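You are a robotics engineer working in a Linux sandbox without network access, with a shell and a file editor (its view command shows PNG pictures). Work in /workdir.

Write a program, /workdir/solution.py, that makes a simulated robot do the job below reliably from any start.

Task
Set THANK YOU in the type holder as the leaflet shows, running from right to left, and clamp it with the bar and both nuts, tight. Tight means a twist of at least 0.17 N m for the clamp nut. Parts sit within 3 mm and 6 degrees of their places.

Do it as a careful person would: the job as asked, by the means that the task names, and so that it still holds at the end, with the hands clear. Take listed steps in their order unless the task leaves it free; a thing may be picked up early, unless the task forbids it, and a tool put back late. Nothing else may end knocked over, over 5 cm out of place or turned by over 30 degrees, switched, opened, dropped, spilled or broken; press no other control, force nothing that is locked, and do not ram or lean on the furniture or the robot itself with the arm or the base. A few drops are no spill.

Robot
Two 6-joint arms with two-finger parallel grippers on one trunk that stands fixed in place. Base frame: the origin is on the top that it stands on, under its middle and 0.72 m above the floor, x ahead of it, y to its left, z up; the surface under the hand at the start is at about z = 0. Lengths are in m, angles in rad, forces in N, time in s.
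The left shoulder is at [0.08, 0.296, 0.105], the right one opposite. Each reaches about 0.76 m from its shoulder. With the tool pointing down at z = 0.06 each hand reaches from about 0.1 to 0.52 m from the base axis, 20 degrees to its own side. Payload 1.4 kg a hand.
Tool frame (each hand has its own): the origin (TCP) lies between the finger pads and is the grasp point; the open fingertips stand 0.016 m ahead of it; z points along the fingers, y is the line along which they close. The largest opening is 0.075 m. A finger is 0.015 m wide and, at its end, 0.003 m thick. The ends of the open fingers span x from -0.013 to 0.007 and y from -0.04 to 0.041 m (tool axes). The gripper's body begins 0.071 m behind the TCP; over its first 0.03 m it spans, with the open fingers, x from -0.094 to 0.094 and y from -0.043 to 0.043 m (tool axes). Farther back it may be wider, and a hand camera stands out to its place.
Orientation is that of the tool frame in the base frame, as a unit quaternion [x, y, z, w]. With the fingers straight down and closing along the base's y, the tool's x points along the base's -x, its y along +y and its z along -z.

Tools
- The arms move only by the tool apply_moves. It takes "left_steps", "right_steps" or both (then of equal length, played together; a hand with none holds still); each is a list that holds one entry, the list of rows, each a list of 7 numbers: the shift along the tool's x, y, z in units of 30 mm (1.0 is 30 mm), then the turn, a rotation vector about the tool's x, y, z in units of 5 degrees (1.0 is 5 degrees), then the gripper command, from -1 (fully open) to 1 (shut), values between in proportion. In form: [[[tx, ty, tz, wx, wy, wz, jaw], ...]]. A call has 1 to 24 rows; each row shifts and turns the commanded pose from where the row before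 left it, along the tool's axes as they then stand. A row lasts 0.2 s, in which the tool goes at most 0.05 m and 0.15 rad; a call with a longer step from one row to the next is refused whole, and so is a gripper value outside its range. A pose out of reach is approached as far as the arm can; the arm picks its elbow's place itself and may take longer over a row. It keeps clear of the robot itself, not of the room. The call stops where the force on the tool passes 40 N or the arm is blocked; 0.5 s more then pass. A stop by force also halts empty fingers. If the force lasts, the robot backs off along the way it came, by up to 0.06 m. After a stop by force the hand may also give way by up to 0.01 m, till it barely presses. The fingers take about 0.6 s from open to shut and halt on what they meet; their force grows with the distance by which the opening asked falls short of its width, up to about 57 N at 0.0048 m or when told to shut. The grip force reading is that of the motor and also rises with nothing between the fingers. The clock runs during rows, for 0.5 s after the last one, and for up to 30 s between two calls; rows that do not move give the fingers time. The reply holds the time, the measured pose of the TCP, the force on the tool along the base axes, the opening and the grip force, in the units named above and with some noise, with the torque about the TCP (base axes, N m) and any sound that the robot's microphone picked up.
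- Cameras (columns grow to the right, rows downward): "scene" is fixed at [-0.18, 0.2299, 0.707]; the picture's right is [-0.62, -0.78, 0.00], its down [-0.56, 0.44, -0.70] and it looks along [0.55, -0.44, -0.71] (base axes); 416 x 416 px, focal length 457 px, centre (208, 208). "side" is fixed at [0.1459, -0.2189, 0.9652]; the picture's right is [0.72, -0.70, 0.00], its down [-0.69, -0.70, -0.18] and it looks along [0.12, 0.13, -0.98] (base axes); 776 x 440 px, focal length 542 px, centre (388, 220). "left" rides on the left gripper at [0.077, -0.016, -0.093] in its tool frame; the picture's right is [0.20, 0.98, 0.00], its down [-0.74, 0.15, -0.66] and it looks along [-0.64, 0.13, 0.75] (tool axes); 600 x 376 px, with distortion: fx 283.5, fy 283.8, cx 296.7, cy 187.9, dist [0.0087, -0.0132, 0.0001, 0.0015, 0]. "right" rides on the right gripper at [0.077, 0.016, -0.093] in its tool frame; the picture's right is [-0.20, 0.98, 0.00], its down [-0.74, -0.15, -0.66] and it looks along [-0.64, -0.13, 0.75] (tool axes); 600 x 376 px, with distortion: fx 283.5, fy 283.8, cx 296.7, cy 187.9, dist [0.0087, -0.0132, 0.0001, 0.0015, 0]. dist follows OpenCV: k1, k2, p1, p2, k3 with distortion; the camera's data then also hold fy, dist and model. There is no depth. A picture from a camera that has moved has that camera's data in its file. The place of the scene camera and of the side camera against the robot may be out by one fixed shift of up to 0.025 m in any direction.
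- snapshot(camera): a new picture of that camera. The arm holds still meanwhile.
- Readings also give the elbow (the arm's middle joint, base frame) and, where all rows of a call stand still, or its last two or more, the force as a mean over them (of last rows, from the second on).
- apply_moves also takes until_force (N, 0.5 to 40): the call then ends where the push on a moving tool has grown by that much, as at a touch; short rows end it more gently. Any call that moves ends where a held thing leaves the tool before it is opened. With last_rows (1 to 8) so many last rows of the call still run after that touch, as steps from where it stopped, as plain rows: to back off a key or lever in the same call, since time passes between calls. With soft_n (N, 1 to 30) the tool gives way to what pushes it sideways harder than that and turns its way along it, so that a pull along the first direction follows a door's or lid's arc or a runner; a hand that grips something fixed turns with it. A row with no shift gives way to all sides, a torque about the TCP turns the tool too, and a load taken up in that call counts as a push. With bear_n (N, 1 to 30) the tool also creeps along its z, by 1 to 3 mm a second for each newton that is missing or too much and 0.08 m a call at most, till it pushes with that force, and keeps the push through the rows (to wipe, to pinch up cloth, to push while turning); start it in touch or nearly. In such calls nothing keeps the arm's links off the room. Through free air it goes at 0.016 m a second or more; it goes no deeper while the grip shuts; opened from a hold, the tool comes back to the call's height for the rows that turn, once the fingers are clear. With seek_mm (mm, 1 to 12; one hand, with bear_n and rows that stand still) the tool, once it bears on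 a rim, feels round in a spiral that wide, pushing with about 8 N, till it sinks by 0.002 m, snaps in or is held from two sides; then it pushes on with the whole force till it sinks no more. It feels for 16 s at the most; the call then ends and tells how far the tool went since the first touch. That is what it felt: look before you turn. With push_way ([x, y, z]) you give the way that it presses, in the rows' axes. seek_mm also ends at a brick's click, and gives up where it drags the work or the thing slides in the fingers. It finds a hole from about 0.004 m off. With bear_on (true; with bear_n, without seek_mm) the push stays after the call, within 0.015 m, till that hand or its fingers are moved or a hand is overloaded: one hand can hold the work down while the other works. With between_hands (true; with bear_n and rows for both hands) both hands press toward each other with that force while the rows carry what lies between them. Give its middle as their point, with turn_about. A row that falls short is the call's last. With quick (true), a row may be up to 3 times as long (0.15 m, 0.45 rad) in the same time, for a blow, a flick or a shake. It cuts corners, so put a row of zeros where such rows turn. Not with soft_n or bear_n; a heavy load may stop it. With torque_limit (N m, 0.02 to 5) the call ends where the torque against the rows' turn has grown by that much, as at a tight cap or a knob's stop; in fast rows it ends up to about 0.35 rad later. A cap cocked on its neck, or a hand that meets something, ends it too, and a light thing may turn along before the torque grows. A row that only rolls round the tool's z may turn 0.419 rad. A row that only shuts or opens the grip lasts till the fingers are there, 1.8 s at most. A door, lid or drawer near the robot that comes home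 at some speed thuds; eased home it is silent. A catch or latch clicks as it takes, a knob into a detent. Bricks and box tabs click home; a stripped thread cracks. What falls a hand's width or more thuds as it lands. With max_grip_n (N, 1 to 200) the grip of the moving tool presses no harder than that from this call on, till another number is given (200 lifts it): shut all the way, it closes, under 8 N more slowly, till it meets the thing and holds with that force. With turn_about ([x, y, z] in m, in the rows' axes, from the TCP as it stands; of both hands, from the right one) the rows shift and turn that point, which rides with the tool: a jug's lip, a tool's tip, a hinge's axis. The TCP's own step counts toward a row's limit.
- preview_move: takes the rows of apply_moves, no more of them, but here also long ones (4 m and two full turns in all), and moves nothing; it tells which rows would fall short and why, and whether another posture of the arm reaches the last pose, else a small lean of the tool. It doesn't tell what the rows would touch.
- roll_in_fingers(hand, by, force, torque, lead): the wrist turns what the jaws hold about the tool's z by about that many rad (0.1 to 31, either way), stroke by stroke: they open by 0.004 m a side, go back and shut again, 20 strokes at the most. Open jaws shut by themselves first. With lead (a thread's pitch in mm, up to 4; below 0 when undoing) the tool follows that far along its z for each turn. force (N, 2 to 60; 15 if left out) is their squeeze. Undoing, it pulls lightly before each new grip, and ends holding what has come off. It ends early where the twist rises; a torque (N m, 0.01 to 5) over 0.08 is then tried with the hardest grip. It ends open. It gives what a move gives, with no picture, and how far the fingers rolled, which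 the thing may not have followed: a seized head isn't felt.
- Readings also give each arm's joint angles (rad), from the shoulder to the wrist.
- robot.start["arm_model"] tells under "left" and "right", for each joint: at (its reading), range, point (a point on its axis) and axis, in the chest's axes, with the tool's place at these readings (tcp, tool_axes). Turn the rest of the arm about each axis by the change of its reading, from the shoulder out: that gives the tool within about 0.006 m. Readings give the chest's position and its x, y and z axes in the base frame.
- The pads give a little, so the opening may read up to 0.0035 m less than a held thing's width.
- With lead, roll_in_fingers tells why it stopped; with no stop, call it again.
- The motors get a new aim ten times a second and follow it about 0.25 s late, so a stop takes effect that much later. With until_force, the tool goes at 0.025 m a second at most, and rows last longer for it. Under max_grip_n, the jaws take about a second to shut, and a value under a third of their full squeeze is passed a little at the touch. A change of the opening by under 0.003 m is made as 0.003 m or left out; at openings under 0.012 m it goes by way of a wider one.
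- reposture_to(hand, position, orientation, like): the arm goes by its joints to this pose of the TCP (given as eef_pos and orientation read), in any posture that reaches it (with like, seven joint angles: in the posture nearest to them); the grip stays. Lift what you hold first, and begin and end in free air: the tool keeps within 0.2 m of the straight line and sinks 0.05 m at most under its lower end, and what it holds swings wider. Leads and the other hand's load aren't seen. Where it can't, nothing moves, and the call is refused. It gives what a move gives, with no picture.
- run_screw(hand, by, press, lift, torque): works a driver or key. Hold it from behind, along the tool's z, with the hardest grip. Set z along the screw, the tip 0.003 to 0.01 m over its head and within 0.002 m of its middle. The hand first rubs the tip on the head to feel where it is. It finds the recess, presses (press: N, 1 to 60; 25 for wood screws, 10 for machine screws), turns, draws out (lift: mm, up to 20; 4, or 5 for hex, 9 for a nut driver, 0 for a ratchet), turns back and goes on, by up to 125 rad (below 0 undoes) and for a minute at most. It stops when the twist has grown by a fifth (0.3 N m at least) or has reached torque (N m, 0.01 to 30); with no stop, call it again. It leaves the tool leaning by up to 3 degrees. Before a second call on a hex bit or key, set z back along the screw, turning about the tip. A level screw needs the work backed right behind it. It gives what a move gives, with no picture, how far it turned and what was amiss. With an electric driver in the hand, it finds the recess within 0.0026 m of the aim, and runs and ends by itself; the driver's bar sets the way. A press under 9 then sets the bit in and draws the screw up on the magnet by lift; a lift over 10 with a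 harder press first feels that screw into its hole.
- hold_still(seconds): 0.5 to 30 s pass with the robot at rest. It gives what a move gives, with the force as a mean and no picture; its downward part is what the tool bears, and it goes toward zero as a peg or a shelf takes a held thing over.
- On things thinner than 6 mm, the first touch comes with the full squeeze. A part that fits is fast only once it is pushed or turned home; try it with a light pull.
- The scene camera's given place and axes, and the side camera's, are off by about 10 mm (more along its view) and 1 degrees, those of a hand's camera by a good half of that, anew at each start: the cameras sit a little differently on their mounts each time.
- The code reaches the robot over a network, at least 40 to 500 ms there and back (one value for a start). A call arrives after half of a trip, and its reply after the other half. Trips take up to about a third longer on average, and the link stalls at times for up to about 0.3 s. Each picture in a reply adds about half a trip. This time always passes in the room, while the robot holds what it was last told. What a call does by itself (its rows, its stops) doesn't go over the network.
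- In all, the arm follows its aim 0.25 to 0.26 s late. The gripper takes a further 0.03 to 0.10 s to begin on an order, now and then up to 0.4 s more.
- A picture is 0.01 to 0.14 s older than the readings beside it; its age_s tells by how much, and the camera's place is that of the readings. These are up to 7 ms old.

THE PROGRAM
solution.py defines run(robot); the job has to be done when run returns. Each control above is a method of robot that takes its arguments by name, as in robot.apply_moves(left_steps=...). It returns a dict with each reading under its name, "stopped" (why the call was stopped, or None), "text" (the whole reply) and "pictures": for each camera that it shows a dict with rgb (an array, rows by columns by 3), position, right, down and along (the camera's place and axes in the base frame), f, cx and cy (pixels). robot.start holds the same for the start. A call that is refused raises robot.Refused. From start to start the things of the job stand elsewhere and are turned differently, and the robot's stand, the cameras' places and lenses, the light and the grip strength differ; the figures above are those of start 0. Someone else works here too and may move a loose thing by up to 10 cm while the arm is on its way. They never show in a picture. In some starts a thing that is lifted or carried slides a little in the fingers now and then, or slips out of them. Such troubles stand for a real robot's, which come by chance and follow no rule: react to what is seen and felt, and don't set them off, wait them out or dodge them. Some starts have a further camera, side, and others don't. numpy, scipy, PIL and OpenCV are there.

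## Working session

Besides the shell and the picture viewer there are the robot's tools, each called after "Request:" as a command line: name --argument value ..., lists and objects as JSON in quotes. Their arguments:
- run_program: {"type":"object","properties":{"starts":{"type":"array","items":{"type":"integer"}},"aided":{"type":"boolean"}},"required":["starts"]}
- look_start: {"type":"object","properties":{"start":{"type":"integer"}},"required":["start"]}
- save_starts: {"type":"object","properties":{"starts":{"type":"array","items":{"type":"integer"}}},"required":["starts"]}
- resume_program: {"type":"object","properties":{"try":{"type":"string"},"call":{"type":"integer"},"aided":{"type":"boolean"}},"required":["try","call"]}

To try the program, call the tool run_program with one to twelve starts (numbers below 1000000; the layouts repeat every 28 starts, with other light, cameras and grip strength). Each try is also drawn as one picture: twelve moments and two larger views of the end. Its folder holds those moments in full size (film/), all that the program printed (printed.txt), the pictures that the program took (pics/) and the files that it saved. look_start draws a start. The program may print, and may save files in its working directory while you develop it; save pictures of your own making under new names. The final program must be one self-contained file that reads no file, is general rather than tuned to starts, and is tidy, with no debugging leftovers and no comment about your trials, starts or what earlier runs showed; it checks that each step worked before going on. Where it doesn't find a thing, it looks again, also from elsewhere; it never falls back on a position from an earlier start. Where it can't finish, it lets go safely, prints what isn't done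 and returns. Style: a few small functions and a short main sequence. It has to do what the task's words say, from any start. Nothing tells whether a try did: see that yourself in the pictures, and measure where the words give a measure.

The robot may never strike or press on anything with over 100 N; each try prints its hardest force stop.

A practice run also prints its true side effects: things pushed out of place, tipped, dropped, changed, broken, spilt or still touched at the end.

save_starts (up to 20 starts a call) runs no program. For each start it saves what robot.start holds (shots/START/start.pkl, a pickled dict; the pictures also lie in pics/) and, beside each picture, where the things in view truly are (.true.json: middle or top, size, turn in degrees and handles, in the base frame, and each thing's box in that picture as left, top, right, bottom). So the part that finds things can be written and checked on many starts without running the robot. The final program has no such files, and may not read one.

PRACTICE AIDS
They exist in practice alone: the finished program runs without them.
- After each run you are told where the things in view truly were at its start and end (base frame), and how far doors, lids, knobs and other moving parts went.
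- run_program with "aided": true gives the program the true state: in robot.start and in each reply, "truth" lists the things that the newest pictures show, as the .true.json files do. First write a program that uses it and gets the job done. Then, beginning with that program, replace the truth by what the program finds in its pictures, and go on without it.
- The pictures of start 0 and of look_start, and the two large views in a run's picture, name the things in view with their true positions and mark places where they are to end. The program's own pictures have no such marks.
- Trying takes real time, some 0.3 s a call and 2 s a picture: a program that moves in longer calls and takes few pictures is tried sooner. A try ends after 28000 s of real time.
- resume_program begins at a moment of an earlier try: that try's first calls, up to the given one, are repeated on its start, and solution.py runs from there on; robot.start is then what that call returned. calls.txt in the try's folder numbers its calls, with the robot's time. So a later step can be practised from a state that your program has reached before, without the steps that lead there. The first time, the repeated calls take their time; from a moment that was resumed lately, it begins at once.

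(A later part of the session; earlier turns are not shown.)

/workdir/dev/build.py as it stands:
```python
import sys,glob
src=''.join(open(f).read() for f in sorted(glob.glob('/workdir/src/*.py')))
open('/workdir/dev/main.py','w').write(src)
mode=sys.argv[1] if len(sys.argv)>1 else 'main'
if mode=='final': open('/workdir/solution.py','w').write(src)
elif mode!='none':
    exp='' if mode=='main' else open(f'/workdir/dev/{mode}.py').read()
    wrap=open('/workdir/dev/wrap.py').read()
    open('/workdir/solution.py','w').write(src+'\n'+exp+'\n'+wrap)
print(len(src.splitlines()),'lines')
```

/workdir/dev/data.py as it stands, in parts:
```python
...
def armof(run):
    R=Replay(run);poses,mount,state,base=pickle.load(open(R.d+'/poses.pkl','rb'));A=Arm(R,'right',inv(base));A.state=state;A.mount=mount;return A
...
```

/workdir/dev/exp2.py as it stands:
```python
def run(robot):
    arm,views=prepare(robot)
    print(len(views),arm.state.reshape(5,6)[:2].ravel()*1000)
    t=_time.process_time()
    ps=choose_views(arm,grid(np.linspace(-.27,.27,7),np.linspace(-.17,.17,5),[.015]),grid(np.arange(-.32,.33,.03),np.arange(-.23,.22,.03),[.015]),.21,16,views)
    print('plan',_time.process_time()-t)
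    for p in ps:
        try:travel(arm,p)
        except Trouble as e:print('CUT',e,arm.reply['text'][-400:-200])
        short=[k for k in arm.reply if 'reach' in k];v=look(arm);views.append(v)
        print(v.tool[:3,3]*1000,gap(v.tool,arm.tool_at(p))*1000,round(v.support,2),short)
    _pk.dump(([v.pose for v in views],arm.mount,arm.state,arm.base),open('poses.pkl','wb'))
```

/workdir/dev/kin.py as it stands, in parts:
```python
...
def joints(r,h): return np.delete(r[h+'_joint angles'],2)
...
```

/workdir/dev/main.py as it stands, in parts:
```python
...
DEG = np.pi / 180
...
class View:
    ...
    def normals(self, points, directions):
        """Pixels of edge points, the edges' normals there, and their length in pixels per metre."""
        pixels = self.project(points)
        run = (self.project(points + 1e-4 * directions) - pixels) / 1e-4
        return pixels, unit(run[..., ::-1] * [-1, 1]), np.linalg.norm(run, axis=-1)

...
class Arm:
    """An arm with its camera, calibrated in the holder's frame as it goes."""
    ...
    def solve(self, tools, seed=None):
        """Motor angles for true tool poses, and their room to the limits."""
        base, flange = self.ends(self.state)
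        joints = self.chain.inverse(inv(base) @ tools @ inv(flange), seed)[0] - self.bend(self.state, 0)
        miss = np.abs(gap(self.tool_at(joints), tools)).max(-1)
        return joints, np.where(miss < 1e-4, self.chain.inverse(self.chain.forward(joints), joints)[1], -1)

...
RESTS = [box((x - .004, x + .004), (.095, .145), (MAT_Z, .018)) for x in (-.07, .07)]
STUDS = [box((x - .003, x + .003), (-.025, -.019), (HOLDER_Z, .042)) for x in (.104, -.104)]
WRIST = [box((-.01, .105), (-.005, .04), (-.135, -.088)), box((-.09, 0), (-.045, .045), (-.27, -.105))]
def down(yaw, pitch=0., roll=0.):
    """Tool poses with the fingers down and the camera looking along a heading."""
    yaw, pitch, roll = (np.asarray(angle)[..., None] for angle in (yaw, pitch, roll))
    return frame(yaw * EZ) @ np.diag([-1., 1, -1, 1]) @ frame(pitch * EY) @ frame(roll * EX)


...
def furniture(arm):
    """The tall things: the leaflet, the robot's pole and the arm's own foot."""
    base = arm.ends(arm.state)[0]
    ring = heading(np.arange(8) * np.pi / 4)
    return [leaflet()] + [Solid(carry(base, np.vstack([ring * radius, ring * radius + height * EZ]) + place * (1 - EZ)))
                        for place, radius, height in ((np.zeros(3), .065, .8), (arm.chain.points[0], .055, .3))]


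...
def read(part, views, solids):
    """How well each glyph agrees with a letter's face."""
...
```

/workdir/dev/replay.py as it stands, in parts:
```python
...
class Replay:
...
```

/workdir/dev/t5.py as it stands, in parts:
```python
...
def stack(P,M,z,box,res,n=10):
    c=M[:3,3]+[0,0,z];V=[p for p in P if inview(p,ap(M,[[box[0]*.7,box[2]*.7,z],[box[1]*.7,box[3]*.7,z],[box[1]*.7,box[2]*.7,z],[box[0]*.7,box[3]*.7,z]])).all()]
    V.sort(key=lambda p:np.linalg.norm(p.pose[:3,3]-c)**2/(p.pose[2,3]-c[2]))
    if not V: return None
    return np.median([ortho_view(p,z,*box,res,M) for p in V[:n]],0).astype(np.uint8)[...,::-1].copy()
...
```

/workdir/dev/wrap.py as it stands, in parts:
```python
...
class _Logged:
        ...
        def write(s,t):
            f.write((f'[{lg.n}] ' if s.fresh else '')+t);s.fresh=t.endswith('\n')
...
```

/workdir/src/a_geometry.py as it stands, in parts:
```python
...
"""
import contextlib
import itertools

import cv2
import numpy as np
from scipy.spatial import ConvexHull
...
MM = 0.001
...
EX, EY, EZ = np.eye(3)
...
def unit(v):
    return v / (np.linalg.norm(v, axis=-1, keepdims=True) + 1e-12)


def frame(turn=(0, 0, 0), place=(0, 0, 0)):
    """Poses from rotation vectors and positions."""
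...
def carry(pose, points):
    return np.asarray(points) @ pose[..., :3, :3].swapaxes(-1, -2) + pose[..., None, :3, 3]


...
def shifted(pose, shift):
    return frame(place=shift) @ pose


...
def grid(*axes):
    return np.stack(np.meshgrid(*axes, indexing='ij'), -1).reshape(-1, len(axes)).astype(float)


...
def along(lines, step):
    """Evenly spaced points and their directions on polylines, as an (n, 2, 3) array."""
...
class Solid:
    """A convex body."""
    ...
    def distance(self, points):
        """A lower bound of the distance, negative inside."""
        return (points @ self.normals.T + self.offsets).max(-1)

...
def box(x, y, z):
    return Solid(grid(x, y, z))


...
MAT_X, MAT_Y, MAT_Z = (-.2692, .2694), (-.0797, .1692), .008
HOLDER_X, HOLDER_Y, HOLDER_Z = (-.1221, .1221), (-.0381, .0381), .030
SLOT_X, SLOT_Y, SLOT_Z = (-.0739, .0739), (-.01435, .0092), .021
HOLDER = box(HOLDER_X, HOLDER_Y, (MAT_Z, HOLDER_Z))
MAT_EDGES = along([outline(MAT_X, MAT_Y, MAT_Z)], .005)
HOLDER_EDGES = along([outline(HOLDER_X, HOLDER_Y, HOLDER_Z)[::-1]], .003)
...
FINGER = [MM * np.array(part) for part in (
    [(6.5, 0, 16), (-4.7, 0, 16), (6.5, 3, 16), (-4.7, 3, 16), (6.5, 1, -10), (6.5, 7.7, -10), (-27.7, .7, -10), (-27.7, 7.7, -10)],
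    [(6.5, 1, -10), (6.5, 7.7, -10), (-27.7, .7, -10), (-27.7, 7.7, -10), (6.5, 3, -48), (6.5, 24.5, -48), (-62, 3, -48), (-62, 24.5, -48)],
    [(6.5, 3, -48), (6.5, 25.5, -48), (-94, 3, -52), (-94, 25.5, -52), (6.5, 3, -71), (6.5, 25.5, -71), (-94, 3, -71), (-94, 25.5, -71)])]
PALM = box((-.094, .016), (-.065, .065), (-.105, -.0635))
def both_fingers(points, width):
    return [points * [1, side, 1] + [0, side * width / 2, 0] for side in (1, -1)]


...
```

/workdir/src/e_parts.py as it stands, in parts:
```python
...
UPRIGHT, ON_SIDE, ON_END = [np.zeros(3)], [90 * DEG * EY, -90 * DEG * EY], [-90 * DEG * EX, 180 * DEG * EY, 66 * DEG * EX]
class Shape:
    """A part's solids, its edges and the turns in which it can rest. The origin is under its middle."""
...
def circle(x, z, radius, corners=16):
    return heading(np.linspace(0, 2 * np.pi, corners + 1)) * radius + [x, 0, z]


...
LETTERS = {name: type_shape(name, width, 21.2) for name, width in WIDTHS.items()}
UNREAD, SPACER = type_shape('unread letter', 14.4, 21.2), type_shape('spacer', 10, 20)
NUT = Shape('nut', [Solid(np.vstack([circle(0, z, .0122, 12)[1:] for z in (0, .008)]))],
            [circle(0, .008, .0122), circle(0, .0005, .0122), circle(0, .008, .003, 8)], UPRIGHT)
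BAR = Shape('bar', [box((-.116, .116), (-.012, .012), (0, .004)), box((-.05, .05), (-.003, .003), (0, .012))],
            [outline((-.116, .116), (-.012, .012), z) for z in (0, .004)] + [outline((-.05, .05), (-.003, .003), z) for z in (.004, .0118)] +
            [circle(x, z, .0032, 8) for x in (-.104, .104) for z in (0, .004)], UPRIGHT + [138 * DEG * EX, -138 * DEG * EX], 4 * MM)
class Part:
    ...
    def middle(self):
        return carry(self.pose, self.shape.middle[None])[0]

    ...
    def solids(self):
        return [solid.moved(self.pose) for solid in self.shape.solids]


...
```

```bash
cd /workdir && cat dev/wrap.py dev/v2.py dev/truth.py dev/montage.py; python3 dev/truth.py 2>&1 | cut -c1-330 | head -70
```

```text
import pickle as _pk, sys as _sys, time as _time, traceback as _tb
class _Logged:
    def __init__(s,robot):
        s._r=robot;s.start=robot.start;s.Refused=robot.Refused;s._f=open('log.pkl','wb');s.n=0;s._put('start',{},robot.start)
    def _put(s,name,kw,r):
        if isinstance(r,dict) and r.get('pictures') and name!='start':
            r=dict(r);r['pictures']={c:{k:v for k,v in p.items() if k!='rgb'} for c,p in r['pictures'].items()}
        _pk.dump((name,kw,r),s._f);s._f.flush()
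    def __getattr__(s,name):
        def call(**kw):
            s.n+=1
            try: r=getattr(s._r,name)(**kw)
            except s.Refused as e:
                s._put(name,kw,str(e));raise
            s._put(name,kw,r);return r
        return call
_run=run
def run(robot):
    cv2.setNumThreads(1)
    lg=_Logged(robot);out=_sys.stdout;f=open('out.txt','w',buffering=1)
    class Tee:
        fresh=True
        def write(s,t):
            f.write((f'[{lg.n}] ' if s.fresh else '')+t);s.fresh=t.endswith('\n')
        def flush(s): pass
    _sys.stdout=Tee();t=_time.time()
    np.set_printoptions(suppress=True,linewidth=200,precision=2)
    try: _run(lg)
    except Exception: f.write(_tb.format_exc());out.write(_tb.format_exc()[-600:])
    finally:
        _sys.stdout=out;f.close();print('real',round(_time.time()-t),'cpu',round(_time.process_time()),'|',open('out.txt').read().strip().split('\n')[-1][:200])
from data import *
ims=[]
for run in [RUNS[int(i)] for i in sys.argv[1:]]:
    views=survey(run);t0=time.time();fixed=[HOLDER,*RESTS,*STUDS];T=truepose(int(run.split('start')[1]));A=armof(run)
    busy=clutter(views,fixed);lf=find_leaflet(busy)
    mask=np.all([s.distance(CELLS)>m for s,m in zip([lf]+furniture(A)[1:],(.008,.008,-1))],0)&(np.linalg.norm((CELLS-carry(A.base,A.chain.points)[0])[...,:2],axis=-1)>.06)
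    bar=find_bar(busy*mask,views,fixed);tb=[e for e in T if e[0]=='bar'][0]
    print(run,'leaf',lf.corners[:,0].mean().round(3),'bar',(bar.middle-tb[1][:3,3])*1000,round(tilt(bar.pose)),tb[2]['tilt'],round(bar.score),round(bar.support,2),round(time.time()-t0,1))
    busy=clutter(views,fixed+bar.solids)*mask
    P=peaks(busy,.07);seen=set();false=[];true=[]
    for c in P:
        d=[np.linalg.norm((c-p[:3,3])[:2]) if n!='bar' else 1 for n,p,t in T];k=np.argmin(d);n,p,t=T[k]
        vs=nearest_views(views,c,fixed+bar.solids)
        if not vs: print('   ',n,round(d[k]*1000),'no views');continue
        parts=recognise(c,vs,fixed+bar.solids);b=parts[0];e=(b.middle-p[:3,3])*1000
        if d[k]>.018 or k in seen: false.append(f'{b.shape.name}:{b.score:.0f}/{b.support:.2f}@{c[0]:.2f},{c[1]:.2f}');continue
        seen.add(k);true.append((round(b.support,2),round(b.score)))
        ya=lambda M:np.degrees(np.arctan2(M[1,0],M[0,0]));dy=(ya(b.pose)-ya(p)+180)%360-180
        other=[q for q in parts if (q.shape.name in('nut','spacer'))!=(b.shape.name in('nut','spacer')) or (q.shape is not b.shape and b.shape.name in('nut','spacer')) or np.linalg.norm(gap(q.pose,b.pose)[3:])>.4 and b.shape is not NUT][0]
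        ok=b.shape.name.lower()==n and np.linalg.norm(e)<2.5 and abs(tilt(b.pose)-t['tilt'])<6 and (n=='nut' or t['tilt']>80 or abs(dy)<5)
        if not ok or b.score-other.score<.2*b.score:
            print('   ','ok ' if ok else 'BAD',n,'peak',round(d[k]*1000),len(vs),'->',b.shape.name,e,'tilt',round(tilt(b.pose)),t['tilt'],'dy',round(dy),'score',round(b.score),round(b.support,2),'next',other.shape.name,round(other.score),round(tilt(other.pose)))
            if not ok: ims+=[crop(v,b.middle,.025,[b],200) for v in (vs*4)[:4]]
    print('   time',round(time.time()-t0,1),'missed',[T[k][0] for k in range(len(T)) if k not in seen and T[k][0]!='bar'],'false',false,'weakest',[(float(a),b) for a,b in sorted(true)[:2]])
if ims:montage(ims,8,1,f'../tmp/m{sys.argv[1]}.png')
import json,glob,numpy as np,pickle,os
def things(s):
    d={}
    best=[]
    for f in glob.glob(f'/workdir/shots/{s}/pics/*.true.json'):
        for t in json.load(open(f))['things']:
            k=(t['name'],tuple(t['centre']))
            d.setdefault(k,t)
    return list(d.values())
STARTS=sorted(int(os.path.basename(p)) for p in glob.glob('/workdir/shots/*'))
if __name__=='__main__':
    for s in STARTS:
        T=things(s)
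        H=[t for t in T if t['name']=='type holder'][0]
        B=[t for t in T if 'board' in t['name']][0]
        a=np.radians(H['yaw']); R=np.array([[np.cos(a),np.sin(a)],[-np.sin(a),np.cos(a)]])
        o=[]
        for t in sorted(T,key=lambda t:t['name']):
            if t is H or t is B: continue
            p=R@(np.array(t['centre'][:2])-H['centre'][:2])*1000
            n=t['name'].replace('letter ','').replace(' type','').replace('blank spacer','_').replace('clamp ','')
            o.append(f"{n}({p[0]:.0f},{p[1]:.0f},{(t['yaw']-H['yaw']+180)%360-180:.0f}"+(f",T{t['tilt']}" if t['tilt'] else '')+(",off" if t['foot_top_z'][0]<0.004 else '')+")")
        pb=R@(np.array(B['centre'][:2])-H['centre'][:2])*1000
        print(s,H['centre'][:2],H['yaw'],'B',pb.round(),B['yaw'],len(T),' '.join(o))
import cv2, numpy as np, sys, glob, os
def montage(files, cols, scale=1.0, out='tmp/m.png', labels=None):
    ims=[cv2.imread(f) if isinstance(f,str) else f for f in files]
    ims=[cv2.resize(i,None,fx=scale,fy=scale,interpolation=cv2.INTER_AREA if scale<1 else cv2.INTER_CUBIC) for i in ims]
    h=max(i.shape[0] for i in ims); w=max(i.shape[1] for i in ims)
    rows=(len(ims)+cols-1)//cols
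    M=np.zeros((rows*h,cols*w,3),np.uint8)
    for k,i in enumerate(ims):
        if i.ndim==2: i=cv2.cvtColor(i,cv2.COLOR_GRAY2BGR)
        r,c=divmod(k,cols); M[r*h:r*h+i.shape[0],c*w:c*w+i.shape[1]]=i
        lab=labels[k] if labels else (files[k][-30:] if isinstance(files[k],str) else str(k))
        cv2.putText(M,lab,(c*w+3,r*h+14),0,0.45,(0,255,255),1)
    cv2.imwrite(out,M)
if __name__=='__main__':
    montage(sys.argv[4:],int(sys.argv[2]),float(sys.argv[3]),sys.argv[1])
0 [0.311, -0.113] -45.0 B [ 0. 45.] -45.0 16 _(-162,-95,174,off) _(-239,181,14,T29,off) _(221,45,-146) bar(60,135,-172,T5) nut(-182,136,0) nut(138,132,93) a(170,-42,0) h(-170,17,0) k(-220,18,0) n(129,65,170) o(-170,-42,0) t(265,22,-143) u(-131,76,157) y(265,-59,129)
1 [0.311, -0.113] -45.0 B [ 0. 45.] -45.0 16 _(-190,-141,-86,off) _(-244,183,29,T21,off) _(268,86,3) bar(0,120,0) nut(-182,136,0) nut(138,107,44) a(153,-42,163) h(-170,17,0) k(-220,18,0) n(182,79,45) o(-170,-42,0) t(246,27,-66) u(-136,62,98) y(221,-42,0)
2 [0.29, -0.25] -90.0 B [ 0. 45.] -90.0 16 _(-155,-175,122,off) _(-220,78,0) _(282,99,-12,T90,off) bar(0,120,0) nut(-150,137,-153) nut(204,144,88) a(155,-61,9) h(-160,14,86) k(-220,18,0) n(170,78,0) o(-155,-39,93) t(279,62,-3,off) u(-109,82,54) y(295,-36,82,T90,off)
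3 [0.311, -0.113] -45.0 B [ 0. 45.] -45.0 16 _(-144,-99,74,T90,off) _(-220,77,0) _(227,129,121) bar(0,120,0) nut(-153,183,91,off) nut(110,156,-156) a(153,-27,43) h(-163,-1,152) k(-220,18,0) n(144,81,109) o(-170,-42,0) t(284,78,101,T25,off) u(-120,79,-5) y(294,-76,-103,T90,off)
4 [0.311, -0.113] -45.0 B [ 0. 45.] -45.0 16 _(-152,-200,157,off) _(-220,77,0) _(289,108,135,T90,off) bar(12,199,178,T138,off) nut(-182,136,0) nut(213,98,16) a(170,-42,0) h(-170,17,0) k(-220,18,0) n(136,82,-87) o(-168,-66,-2) t(250,22,8) u(-170,78,0) y(221,-42,0)
5 [0.311, -0.113] -45.0 B [ 0. 45.] -45.0 16 _(-132,-144,-163,off) _(-295,200,159,off) _(242,23,57) bar(13,136,23,T23) nut(-163,186,-63,off) nut(144,166,137) a(161,-59,1) h(-170,17,0) k(-220,18,0) n(170,119,172) o(-148,-30,99) t(284,61,-180,T90,off) u(-149,87,42) y(196,-50,-138)
6 [0.311, -0.184] -45.0 B [ 0. 45.] -45.0 16 _(-192,-88,74,off) _(-221,78,0) _(250,82,107) bar(0,120,0) nut(-182,137,0) nut(163,168,-116) a(170,-42,0) h(-151,8,136) k(-220,18,0) n(146,72,160) o(-170,-42,0) t(263,-27,-33) u(-107,65,24) y(238,-66,12)
7 [0.311, -0.113] -45.0 B [ 0. 45.] -45.0 16 _(-143,-154,-35,off) _(-220,77,0) _(158,15,60) bar(0,120,0) nut(-184,185,9,off) nut(117,154,-54) a(170,-42,0) h(-170,17,0) k(-220,18,0) n(126,72,20) o(-170,-42,0) t(267,17,-141) u(-146,81,89) y(254,-42,137)
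8 [0.311, -0.113] -45.0 B [ 0. 45.] -45.0 16 _(-137,-160,-83,off) _(-248,202,52,off) _(268,-32,-128) bar(9,172,-7,T17,off) nut(-182,136,0) nut(202,115,122) a(179,-67,15) h(-170,17,0) k(-220,18,0) n(183,71,-149) o(-154,-31,27) t(240,36,82) u(-141,85,109) y(221,-42,0)
9 [0.311, -0.113] -45.0 B [ 0. 45.] -45.0 16 _(-194,-135,140,off) _(-258,187,-176,T90,off) _(264,-16,-3) bar(0,120,0) nut(-158,137,-107) nut(106,153,-49) a(170,-42,0) h(-170,17,0) k(-220,18,0) n(183,54,-125) o(-170,-42,0) t(249,23,29) u(-148,57,78) y(266,-59,79)
10 [0.311, -0.113] -45.0 B [ 0. 45.] -45.0 16 _(-132,-92,-16,T25,off) _(-293,186,133,off) _(254,114,-117) bar(0,120,0) nut(-182,136,0) nut(191,174,37,T35,off) a(170,-42,0) h(-170,17,0) k(-220,18,0) n(185,37,-161) o(-171,-57,0) t(220,18,0) u(-153,83,-43) y(221,-42,0)
12 [0.311, -0.113] -45.0 B [ 0. 45.] -45.0 16 _(-127,-97,29,T90,off) _(-220,77,0) _(288,127,-33,T90,off) bar(-9,128,147) nut(-160,132,33) nut(146,175,120,T32,off) a(157,-54,-24) h(-158,-1,-134) k(-220,18,0) n(178,106,-30) o(-170,-42,0) t(220,18,0) u(-146,68,117) y(221,-42,0)
13 [0.311, -0.184] -45.0 B [ 0. 45.] -45.0 16 _(-215,-89,-79,off) _(-221,78,0) _(276,44,176,off) bar(-13,105,-17,T3) nut(-151,173,-28,T41,off) nut(168,175,-96,T32,off) a(177,-18,105) h(-170,18,0) k(-220,18,0) n(167,65,-6) o(-146,-53,163) t(221,37,-59) u(-165,71,-113) y(226,-66,60)
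14 [0.346, -0.148] -45.0 B [ 1. 45.] -45.0 16 _(-190,-101,-155,T90,off) _(-219,78,0) _(256,86,-22) bar(1,120,0) nut(-181,137,0) nut(216,112,-16) a(161,-57,160) h(-161,19,-114) k(-219,17,0) n(126,69,73) o(-170,-42,0) t(265,47,-74) u(-127,66,80) y(198,-57,36)
15 [0.276, -0.219] -45.0 B [-0. 45.] -45.0 16 _(-105,-124,114,off) _(-272,201,-112,off) _(247,157,99) bar(-7,110,-11) nut(-182,136,0) nut(167,126,-78) a(165,-67,-8) h(-170,17,0) k(-220,18,0) n(196,59,-123) o(-170,-42,0) t(286,31,-95,T90,off) u(-154,91,-120) y(235,-56,85)
16 [0.311, -0.113] -45.0 B [ 0. 45.] -45.0 16 _(-107,-200,-67,off) _(-226,197,-140,off) _(260,79,167) bar(0,120,0) nut(-182,136,0) nut(134,131,159) a(170,-42,0) h(-170,17,0) k(-220,18,0) n(194,63,54) o(-170,-42,0) t(282,28,69,T32,off) u(-170,78,0) y(244,-66,18)
17 [0.295, -0.095] -45.0 B [ 0. 45.] -45.0 16 _(-220,-43,0) _(-220,77,0) _(250,97,-67) bar(-21,194,-2,off) nut(-182,137,0) nut(182,138,0) a(159,-26,97) h(-170,17,0) k(-220,18,0) n(203,59,20) o(-149,-59,-110) t(301,93,142,off) u(-114,87,92) y(220,-42,0)
18 [0.311, -0.113] -45.0 B [ 0. 45.] -45.0 16 _(-109,-190,167,off) _(-220,77,0) _(239,143,-36) bar(0,120,0) nut(-208,184,-1,off) nut(113,187,117,off) a(221,-21,0) h(-170,17,0) k(-220,18,0) n(203,66,0) o(-144,-26,6) t(244,29,36) u(-144,103,-45) y(262,-47,-135)
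19 [0.311, -0.113] -45.0 B [ 0. 45.] -45.0 16 _(-161,-160,169,off) _(-220,77,0) _(251,165,105) bar(45,158,17,T13,off) nut(-160,132,19) nut(149,142,-110) a(170,-42,0) h(-150,1,-63) k(-220,18,0) n(99,75,-49) o(-143,-69,-67) t(227,59,-81) u(-151,90,-45) y(221,-42,0)
20 [0.311, -0.113] -45.0 B [ 0. 45.] -45.0 16 _(-151,-91,-7,T27,off) _(-220,77,0) _(225,136,-180) bar(29,166,-15,T19,off) nut(-182,136,0) nut(154,141,64) a(170,-42,0) h(-170,17,0) k(-220,18,0) n(111,70,113) o(-170,-42,0) t(251,30,-49) u(-170,78,0) y(221,-42,0)
21 [0.311, -0.113] -45.0 B [ 0. 45.] -45.0 16 _(-117,-97,-116,T90,off) _(-220,77,0) _(280,178,103,off) bar(0,120,0) nut(-184,187,135,off) nut(198,177,78,T29,off) a(170,-42,0) h(-170,17,0) k(-220,18,0) n(170,77,0) o(-170,-42,0) t(247,59,-61) u(-170,78,0) y(221,-42,0)
22 [0.311, -0.113] -45.0 B [ 0. 45.] -45.0 16 _(-218,-88,-17,T35,off) _(-220,77,0) _(259,21,-108) bar(-16,147,-12,T3) nut(-182,136,0) nut(213,185,179,off) a(170,-42,0) h(-144,-2,172) k(-220,18,0) n(182,33,-86) o(-170,-42,0) t(220,18,0) u(-170,78,0) y(241,-63,-144)
23 [0.311, -0.113] -45.0 B [ 0. 45.] -45.0 16 _(-141,-91,-154,T37,off) _(-220,77,0) _(250,23,-1) bar(0,120,0) nut(-198,190,177,off) nut(169,189,-58,off) a(155,-18,-103) h(-170,17,0) k(-220,18,0) n(185,54,-142) o(-170,-42,0) t(220,18,0) u(-120,81,91) y(224,-56,-115)
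24 [0.311, -0.113] -45.0 B [ 0. 45.] -45.0 16 _(-124,-120,-172,off) _(-220,77,0) _(263,134,-166) bar(0,120,0) nut(-182,188,-77,off) nut(107,143,98) a(153,-38,25) h(-170,17,0) k(-220,18,0) n(200,59,51) o(-170,-42,0) t(220,18,0) u(-134,66,-105) y(267,-37,169)
25 [0.311, -0.101] -46.0 B [-0. 45.] -46.0 16 _(-130,-218,114,off) _(-221,75,0) _(286,142,23,off) bar(0,120,0) nut(-183,135,0) nut(177,129,52) a(170,-42,0) h(-166,5,82) k(-220,15,0) n(181,58,-138) o(-142,-65,-108) t(284,-36,66,off) u(-110,81,96) y(220,-41,0)
26 [0.311, -0.113] -45.0 B [ 0. 45.] -45.0 16 _(-180,-135,39,off) _(-238,194,68,off) _(231,152,52) bar(16,177,0,T29,off) nut(-160,130,-118) nut(117,116,0) a(185,-23,90) h(-151,2,-92) k(-220,18,0) n(133,71,-117) o(-170,-42,0) t(281,-8,79,T31,off) u(-152,88,-75) y(240,-54,-177)
27 [0.276, -0.219] -45.0 B [-0. 45.] -45.0 16 _(-179,-95,-102,T90,off) _(-220,77,0) _(263,116,155) bar(46,163,-4) nut(-166,173,9,T41,off) nut(117,185,-140,off) a(170,-42,0) h(-170,17,0) k(-220,18,0) n(148,49,-95) o(-170,-42,0) t(234,33,132) u(-145,88,33) y(220,-43,0)
28 [0.311, -0.113] -45.0 B [ 0. 45.] -45.0 16 _(-162,-95,174,off) _(-239,181,14,T29,off) _(221,45,-146) bar(60,135,-172,T5) nut(-182,136,0) nut(138,132,93) a(170,-42,0) h(-170,17,0) k(-220,18,0) n(129,65,170) o(-170,-42,0) t(265,22,-143) u(-131,76,157) y(265,-59,129)
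29 [0.311, -0.113] -45.0 B [ 0. 45.] -45.0 16 _(-190,-141,-86,off) _(-244,183,29,T21,off) _(268,86,3) bar(0,120,0) nut(-182,136,0) nut(138,107,44) a(153,-42,163) h(-170,17,0) k(-220,18,0) n(182,79,45) o(-170,-42,0) t(246,27,-66) u(-136,62,98) y(221,-42,0)
39 [0.311, -0.113] -45.0 B [ 0. 45.] -45.0 16 _(-110,-74,-64) _(-220,77,0) _(223,110,-117) bar(18,161,-10,T22,off) nut(-182,136,0) nut(126,187,-14,off) a(170,-42,0) h(-170,17,0) k(-220,18,0) n(196,69,-90) o(-170,-42,0) t(220,18,0) u(-146,71,51) y(221,-42,0)
```

View /workdir/start0/pics/000_side.png

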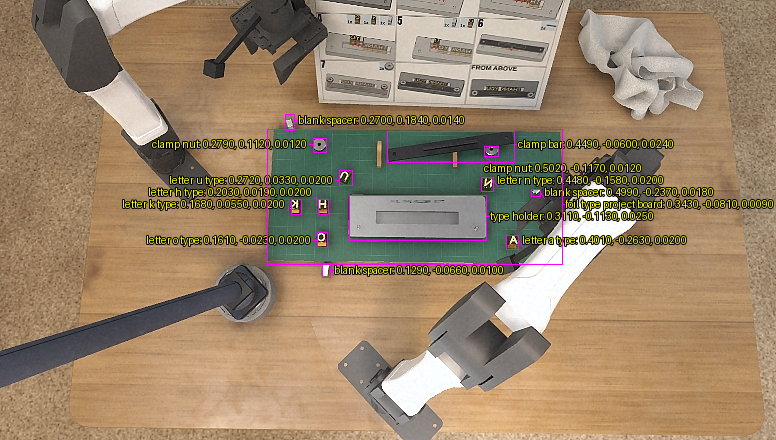

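```bash
cd /workdir/dev && python3 build.py none && cat > w1.py <<'E'
from replay import *
import main
from main import *
import time as _time, pickle as _pk, io, contextlib
rec=[]
old=Arm.swing
def swing(s,*g,**k):
    a=s.joints.copy();old(s,*g,**k)
    pts=np.array([a,*g]);d=np.diff(pts,axis=0)
    last=np.array([next((x for x in d[::-1,j] if abs(x)>.02*DEG),0) for j in range(6)])
    if s.side=='right':rec.append((last/DEG,(s.joints-g[-1])/DEG))
Arm.swing=swing
src=open('exp2.py').read().replace("_pk.dump","#")
exec(src)
for r in ('012_start5','012_start13','012_start23','012_start26'):
    try:
        with contextlib.redirect_stdout(io.StringIO()): run(Replay(r))
    except End: print('end')
D=np.array([r[0] for r in rec]);E=np.array([r[1] for r in rec])*np.sign(D)
for j in range(6):
    print(j+1,*[f'[{a}-{b}] n={m.sum()} {E[m,j].mean():.2f}+-{E[m,j].std():.2f}' for a,b in ((0,.5),(.5,2),(2,8),(8,400)) for m in [(abs(D[:,j])>a)&(abs(D[:,j])<=b)] if m.sum()])
E
time python3 w1.py; cat u5.py | head -45
```

```text
909 lines
1 [0-0.5] n=4 0.01+-0.25 [0.5-2] n=5 -0.14+-0.09 [2-8] n=20 0.01+-0.15 [8-400] n=55 0.18+-0.26
2 [0-0.5] n=3 0.52+-0.54 [0.5-2] n=16 0.01+-0.39 [2-8] n=19 -0.02+-0.56 [8-400] n=47 0.11+-0.39
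3 [0-0.5] n=2 -0.26+-0.29 [0.5-2] n=11 -0.07+-0.38 [2-8] n=24 0.01+-0.39 [8-400] n=48 -0.01+-0.64
4 [0-0.5] n=14 0.33+-0.47 [0.5-2] n=17 0.13+-0.35 [2-8] n=40 0.13+-0.26 [8-400] n=14 0.00+-0.47
5 [0-0.5] n=30 0.16+-0.18 [0.5-2] n=16 -0.08+-0.21 [2-8] n=10 -0.26+-0.17 [8-400] n=28 -0.24+-0.25
6 [0-0.5] n=3 0.02+-0.28 [0.5-2] n=3 0.26+-0.26 [2-8] n=13 -0.07+-0.21 [8-400] n=66 -0.08+-0.24
from u4 import *
def seg(lines,n=12):
    E=np.array([(np.array(a,float)+(np.array(b)-a)*k,unit(np.array(b,float)-a)) for l in lines for a,b in itertools.pairwise(l) for k in np.linspace(.1,.9,n)]);E[:,0]*=MM;return E
def ring(x,y,z,r):
    a=np.linspace(0,2*np.pi,24,endpoint=False);return np.stack([(heading(a)*r+[x,y,z])*MM,heading(a+np.pi/2)],1)
def boxl(x,y,z): return [outline(x,y,z[0]),outline(x,y,z[1])]
def B(x,y,z): return box(np.array(x)*MM,np.array(y)*MM,np.array(z)*MM)
def bar(L,W,t,rl,rw,rh,hx,hy,hr,ry):
    E=seg(boxl((-L/2,L/2),(-W/2,W/2),(-6,-6+t))+boxl((-rl/2,rl/2),(ry-rw/2,ry+rw/2),(-6+t,-6+rh)),20)
    return np.vstack([E,ring(hx,hy,-6+t,hr),ring(-hx,hy,-6+t,hr)]),[B((-L/2,L/2),(-W/2,W/2),(-6,-6+t)),B((-rl/2,rl/2),(ry-rw/2,ry+rw/2),(-6,-6+rh))]
def nut(R,h,r): return np.vstack([ring(0,0,h/2,R),ring(0,0,-h/2,R),ring(0,0,h/2,r)]),[Solid(np.vstack([ring(0,0,z,R)[:,0] for z in(h/2,-h/2)]))]
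def rest(w,l,h): return seg(boxl((-w/2,w/2),(-l/2,l/2),(-5,-5+h))),[B((-w/2,w/2),(-l/2,l/2),(-5,-5+h))]
ims=[]
def crop(v,p,r=.03,models=()):
    u=v.project(p);k=int(r*v.focal[0]/np.linalg.norm(v.eye-p));sc=200/k
    M=np.array([[sc,0,200-u[0]*sc],[0,sc,200-u[1]*sc]]);im=cv2.warpAffine(v.rgb[...,::-1].copy(),M,(400,400),flags=cv2.INTER_CUBIC)
    im=(255*(im/255)**.7).astype(np.uint8)
    for P in models:
        for w in (v.project(P)-u)*sc+200: cv2.circle(im,tuple((w*16).astype(int)),12,(0,0,255),-1,cv2.LINE_AA,4)
    return im
if __name__=='__main__':
  for s in (7,24,2):
    views,st=oldviews(f'008_start{s}');views=views[10:]
    for name,pose,t in truepose(s):
        if 'bar' in name:
            vs=[v for v in views if v.sees(carry(pose,bar(232,24,4,100,5,12,104,0,3.4,0)[0][:,0])).mean()>.3]
            d,p,sup=fit(bar,(232,24,4,100,5,12,104,0,3.4,0),pose,vs,np.array([1,1,.05,1e-3,1e-3,1]));print(s,'bar',len(vs),d,p[:3,3]*1000,sup)
            if s==7:
                for c in ([.104,0,0],[-.104,0,0],[.05,0,0],[-.05,0,0]):
                    c=carry(p,[c])[0];ims.append(crop(near(views,c)[0],c))
        if 'nut' in name:
            vs=near(views,pose[:3,3])
            if len(vs)<2:continue
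            d,p,sup=fit(nut,(12,8.5,3),pose,vs);print(s,'nut',len(vs),d,p[:3,3]*1000,sup)
            if s==7:ims.append(crop(vs[0],p[:3,3],.02))
    for x in(-.072,.072):
        pose=frame(place=[x,.12,.013]);vs=near(views,pose[:3,3],12);d,p,sup=fit(rest,(10,50,10),pose,vs,np.array([1,1,.05,1e-3,1e-3,.01]));print('rest',d,p[:3,3]*1000,sup)
    if s==7:
        for c in ([.104,-.022,.036],[-.104,-.022,.036],[.068,0,.025],[-.068,0,.025]):
            c=np.array(c);ims+=[crop(v,c,.02) for v in near(views,c,2)[:1+(abs(c[0])<.1)]]
  montage(ims,4,1,'../tmp/m.png')
real	0m20.018s
user	0m19.872s
sys	0m2.035s
```

```bash
cd /workdir && cat > src/f_grips.py <<'E'


# ---------------------------------------------------------------- grips and their planning

PINCH = MM * np.array([.9, 0, 12])
PAD = MM * grid([-3.5, -.5, 2.5, 5.5], [0], [9, 12, 15])
SLACK = 5 * MM
HOVER = .028


def skin(solid, step):
    """Points on a solid's corners and on the lines between them."""
    return np.vstack([solid.corners, along(list(itertools.combinations(solid.corners, 2)), step)[:, 0]])


def thinned(points, step):
    return points[np.unique((points / step).round(), axis=0, return_index=True)[1]]


FINGER_SKIN = np.vstack([thinned(skin(Solid(part), step), step) for part, step in zip(FINGER, (.004, .011, .016))])
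BODY_SKIN = np.vstack([thinned(skin(solid, .016), .016 + .02 * i) for i, solid in enumerate([PALM, *WRIST])])
HAND_SKIN = np.vstack([*both_fingers(FINGER_SKIN, 0), BODY_SKIN])
HAND_SIDE = np.repeat([.5, -.5, 0], [len(FINGER_SKIN), len(FINGER_SKIN), len(BODY_SKIN)])[:, None] * EY


def hand_points(tools, widths):
    return carry(tools, HAND_SKIN + HAND_SIDE * np.reshape(widths, (-1, 1, 1)))


def clear_of(solids, tools, widths):
    points = hand_points(tools, widths)[:, :2 * len(FINGER_SKIN)]
    return np.min([solid.distance(points).min(1) for solid in solids], 0)


class Relief:
    """The heights of solids on a millimetre grid, widened by several margins."""

    SIZE, MARGINS = 1200, (2, 4, 7)

    def __init__(self, solids):
        heights = np.zeros((self.SIZE, self.SIZE), np.float32)
        for solid in solids:
            i, j = np.mgrid[tuple(map(slice, self.cells(solid.corners.min(0)), np.add(self.cells(solid.corners.max(0)), 1)))]
            points = np.dstack([i - self.SIZE / 2, j - self.SIZE / 2, 0 * i]) * MM
            roof = solid.normals[:, 2] > 1e-3
            points[..., 2] = ((points @ solid.normals[roof].T + solid.offsets[roof]) / -solid.normals[roof, 2]).min(-1)
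            heights[i, j] = np.maximum(heights[i, j], points[..., 2] * (solid.distance(points) < .3 * MM))
        self.layers = np.dstack([cv2.dilate(heights, cv2.getStructuringElement(cv2.MORPH_ELLIPSE, (2 * m + 1, 2 * m + 1)))
                                 for m in self.MARGINS])

    def cells(self, points):
        return tuple(np.clip(np.round(points[..., k] / MM).astype(int) + self.SIZE // 2, 0, self.SIZE - 1) for k in (0, 1))

    def headroom(self, points):
        """For each margin, how far a set of points stays above the solids."""
        return (points[..., 2:] - self.layers[self.cells(points)]).min(-2)


def pinches(shape, yaws, pitches, width, spots):
    """Grips in a shape's frame that hold it between two faces: tool poses, widths and the cost of a poor hold."""
    tools = (frame(place=MM * spots)[:, None] @ down(*(grid(yaws, pitches) * DEG).T) @ frame(place=-PINCH)).reshape(-1, 4, 4)
    cover = np.any([solid.distance(carry(tools, PAD)) < 0 for solid in shape.solids], 0).mean(1)
    tools, cover = tools[cover > .45], cover[cover > .45]
    free = clear_of(shape.solids, tools, width + 2 * MM) > .9 * MM
    return tools[free], np.full(free.sum(), width), 2 * (1 - cover[free])


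@functools.cache
def grips_of(shape):
    if shape is NUT:
        kinds = [(range(0, 360, 15), range(-40, 41, 10), 2 * NUT_RADIUS, grid([0], [0], [6.2]))]
    elif shape is BAR:
        kinds = [((0, 180), range(-40, 41, 10), .006, grid([0, -25, 25], [0], [9.6]))]
    else:
        top, around = shape.height / MM, range(0, 360, 8)
        kinds = [((0, 180), around, .018, grid([-2.4, -1.2, 0, 1.2, 2.4], [2.5], top - np.array([2.5, 4, 5.5]))),
                 ((90, 270), around, shape.width, grid([0], [0, 2.5, 5], top - np.array([4.5, 9, 14])))]
    return [np.concatenate(column) for column in zip(*[pinches(shape, *kind) for kind in kinds])]


def fit_for_work(shape, tools, margin):
    """Which grips let a part be put into its final place."""
    square = np.abs(tools[:, 1, 1]) > .98
    if shape is NUT:
        return (tools[:, 2, 2] < -.99) & (np.linalg.norm(tools[:, :2, 3], axis=1) < .003)
    if shape is BAR:
        return square & (tools[:, 2, 2] < -.85)
    neighbour, rim = box((shape.width / 2, .03), (-.0095, .0145), (0, .023)), box((-.2, .2), (-.1, .1), (0, .0102))
    return square & (tools[:, 2, 2] < -.88) & (clear_of([neighbour, rim], tools, .018) > margin)


def lifted(tools, height):
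    """Tool poses drawn upward, in the plane of the fingers."""
    closing = tools[..., :3, 1]
    return shifted(tools, unit(EZ - closing * closing[..., 2:]) * height)


def effort(arm, tools, widths, relief):
    """How awkward it is to bring the open hand to poses; infinite where it can't be done."""
    cost = np.full(len(tools), np.inf)
    able = np.flatnonzero(tools[:, 2, 2] < -.5)
    headroom = relief.headroom(hand_points(tools[able], widths[able] + 2 * SLACK))
    able, headroom = able[headroom[:, 0] > 1.2 * MM], headroom[headroom[:, 0] > 1.2 * MM]
    if len(able):
        room = arm.solve(np.stack([tools[able], lifted(tools[able], HOVER)]))[1].min(0)
        tight = (headroom < 1.2 * MM).sum(1) + np.maximum(0, 1 - headroom[:, 0] / .004) + 3 * np.maximum(0, 1 - room / .2)
        cost[able] = np.where(room > .04, tight + 2 * np.linalg.norm(tools[able, :2, 2], axis=1), np.inf)
    return cost


def grounded(shape, turns, place):
    """Turned poses of a shape, with their middle over a place and their lowest corner on it."""
    shift = place - carry(turns, shape.middle[None])[..., 0, :]
    shift[..., 2] = place[2] - carry(turns, shape.corners)[..., 2].min(-1)
    return shifted(turns, shift)


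class Stop:
    """A way to set a part down in between: the pose it comes to rest in and those it may be released in."""

    def __init__(self, arm, shape, turn, place, relief):
        tools, widths, _ = grips_of(shape)
        self.pose = grounded(shape, turn, place)
        leans = [[0, 0, 0]] + (turn[2, 2] > .99) * [axis * lean * DEG for axis in (EX, EY) for lean in (-13, 13)]
        self.releases = grounded(shape, turn @ frame(leans), place)
        self.penalties = 1.5 * np.any(leans, axis=1)
        costs = np.array([effort(arm, pose @ tools, widths, relief) for pose in self.releases])
        self.taking, self.leaving, self.rest = costs[0], (costs + self.penalties[:, None]).min(0), np.inf


def weigh_stops(stops, finishing, holds):
    """The cost of getting a part to its place from each grip, by way of as many stops as it takes."""
    onward = finishing
    for _ in range(3):
        for stop in stops:
            stop.rest = 4 + (stop.taking + holds + onward).min()
        onward = np.min([finishing] + [stop.leaving + stop.rest for stop in stops], 0)
    return onward
E
python3 - <<'E'
import re
p='/workdir/src/a_geometry.py';s=open(p).read()
s=s.replace("import contextlib\nimport itertools\n","import contextlib\nimport copy\nimport functools\nimport itertools\n")
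s=s.replace("HOLDER = box(HOLDER_X, HOLDER_Y, (MAT_Z, HOLDER_Z))\n","MAT, HOLDER = box(MAT_X, MAT_Y, (0, MAT_Z)), box(HOLDER_X, HOLDER_Y, (MAT_Z, HOLDER_Z))\n")
open(p,'w').write(s)
p='/workdir/src/e_parts.py';s=open(p).read()
s=s.replace("NUT = Shape('nut', [Solid(np.vstack([circle(0, z, .0122, 12)[1:] for z in (0, .008)]))],\n            [circle(0, .008, .0122), circle(0, .0005, .0122), circle(0, .008, .003, 8)], UPRIGHT)",
"NUT_RADIUS = .0122\nNUT = Shape('nut', [Solid(np.vstack([circle(0, z, NUT_RADIUS, 12)[1:] for z in (0, .008)]))],\n            [circle(0, .008, NUT_RADIUS), circle(0, .0005, NUT_RADIUS), circle(0, .008, .003, 8)], UPRIGHT)")
open(p,'w').write(s)
E
cd dev && python3 build.py none && cat > w2.py <<'E'
from data import *
A=armof('012_start5')
print(len(FINGER_SKIN),len(BODY_SKIN))
t=time.time();R=Relief([MAT,HOLDER,*RESTS,*STUDS]+furniture(A));print('relief',time.time()-t)
for sh in (SPACER,LETTERS['T'],LETTERS['O'],NUT,BAR):
    t=time.time();T,W,C=grips_of(sh);ok=fit_for_work(sh,T,.001);print(sh.name,len(T),ok.sum(),round(time.time()-t,2))
    if sh is SPACER or sh is LETTERS['T']:
        for g,c in sorted(zip(T[ok],C[ok]),key=lambda e:e[1]+2*np.linalg.norm(e[0][:2,2]))[:6]:print('  ',g[:3,0],g[:3,3]*1000,round(c,2))
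sh=SPACER;t=time.time()
S=[Stop(A,sh,frame(y*DEG*EZ)@r,np.array([0,.07,MAT_Z]),R) for r in sh.rests[:2] for y in range(0,360,30)];print(time.time()-t)
T,W,C=grips_of(sh);fin=np.where(fit_for_work(sh,T,.001),effort(A,frame(place=[.06,-.0026,.021])@T,W,Relief(furniture(A))),np.inf)
o=weigh_stops(S,fin,C);print(np.array([s.rest for s in S]),np.isfinite(fin).sum(),np.isfinite(o).mean())
E
python3 w2.py
```

```text
1050 lines
179 229
relief 0.09998655319213867
spacer 1100 6 0.22
   [ 1. -0.  0.] [-3.3  2.5 28. ] 0.5
   [ 0.99 -0.    0.14] [-4.96  2.5  27.76] 0.5
   [ 0.99 -0.   -0.14] [-1.62  2.5  28.01] 0.5
   [ 1. -0.  0.] [-3.3  2.5 29.5] 1.0
   [ 0.99 -0.   -0.14] [-1.62  2.5  29.51] 0.83
   [ 0.99 -0.    0.14] [-4.96  2.5  29.26] 1.0
T 1280 23 0.2
   [ 1. -0.  0.] [-2.1  2.5 29.2] 0.0
   [ 1. -0.  0.] [-2.1  2.5 27.7] 0.0
   [ 0.99 -0.    0.14] [-3.76  2.5  28.96] 0.0
   [ 0.99 -0.   -0.14] [-0.42  2.5  29.21] 0.0
   [ 1. -0.  0.] [-3.3  2.5 29.2] 0.5
   [ 1. -0.  0.] [-3.3  2.5 27.7] 0.5
O 1272 48 0.19
nut 216 24 0.01
bar 6 6 0.0Traceback (most recent call last):
  File "/workdir/dev/w2.py", line 10, in <module>
    S=[Stop(A,sh,frame(y*DEG*EZ)@r,np.array([0,.07,MAT_Z]),R) for r in sh.rests[:2] for y in range(0,360,30)];print(time.time()-t)
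       ~~~~^^^^^^^^^^^^^^^^^^^^^^^^^^^^^^^^^^^^^^^^^^^^^^^^^^
  File "/workdir/dev/main.py", line 1036, in __init__
    leans = [[0, 0, 0]] + (turn[2, 2] > .99) * [axis * lean * DEG for axis in (EX, EY) for lean in (-13, 13)]
                          ~~~~~~~~~~~~~~~~~~~^~~~~~~~~~~~~~~~~~~~~~~~~~~~~~~~~~~~~~~~~~~~~~~~~~~~~~~~~~~~~~~~
TypeError: can't multiply sequence by non-int of type 'numpy.bool'
```

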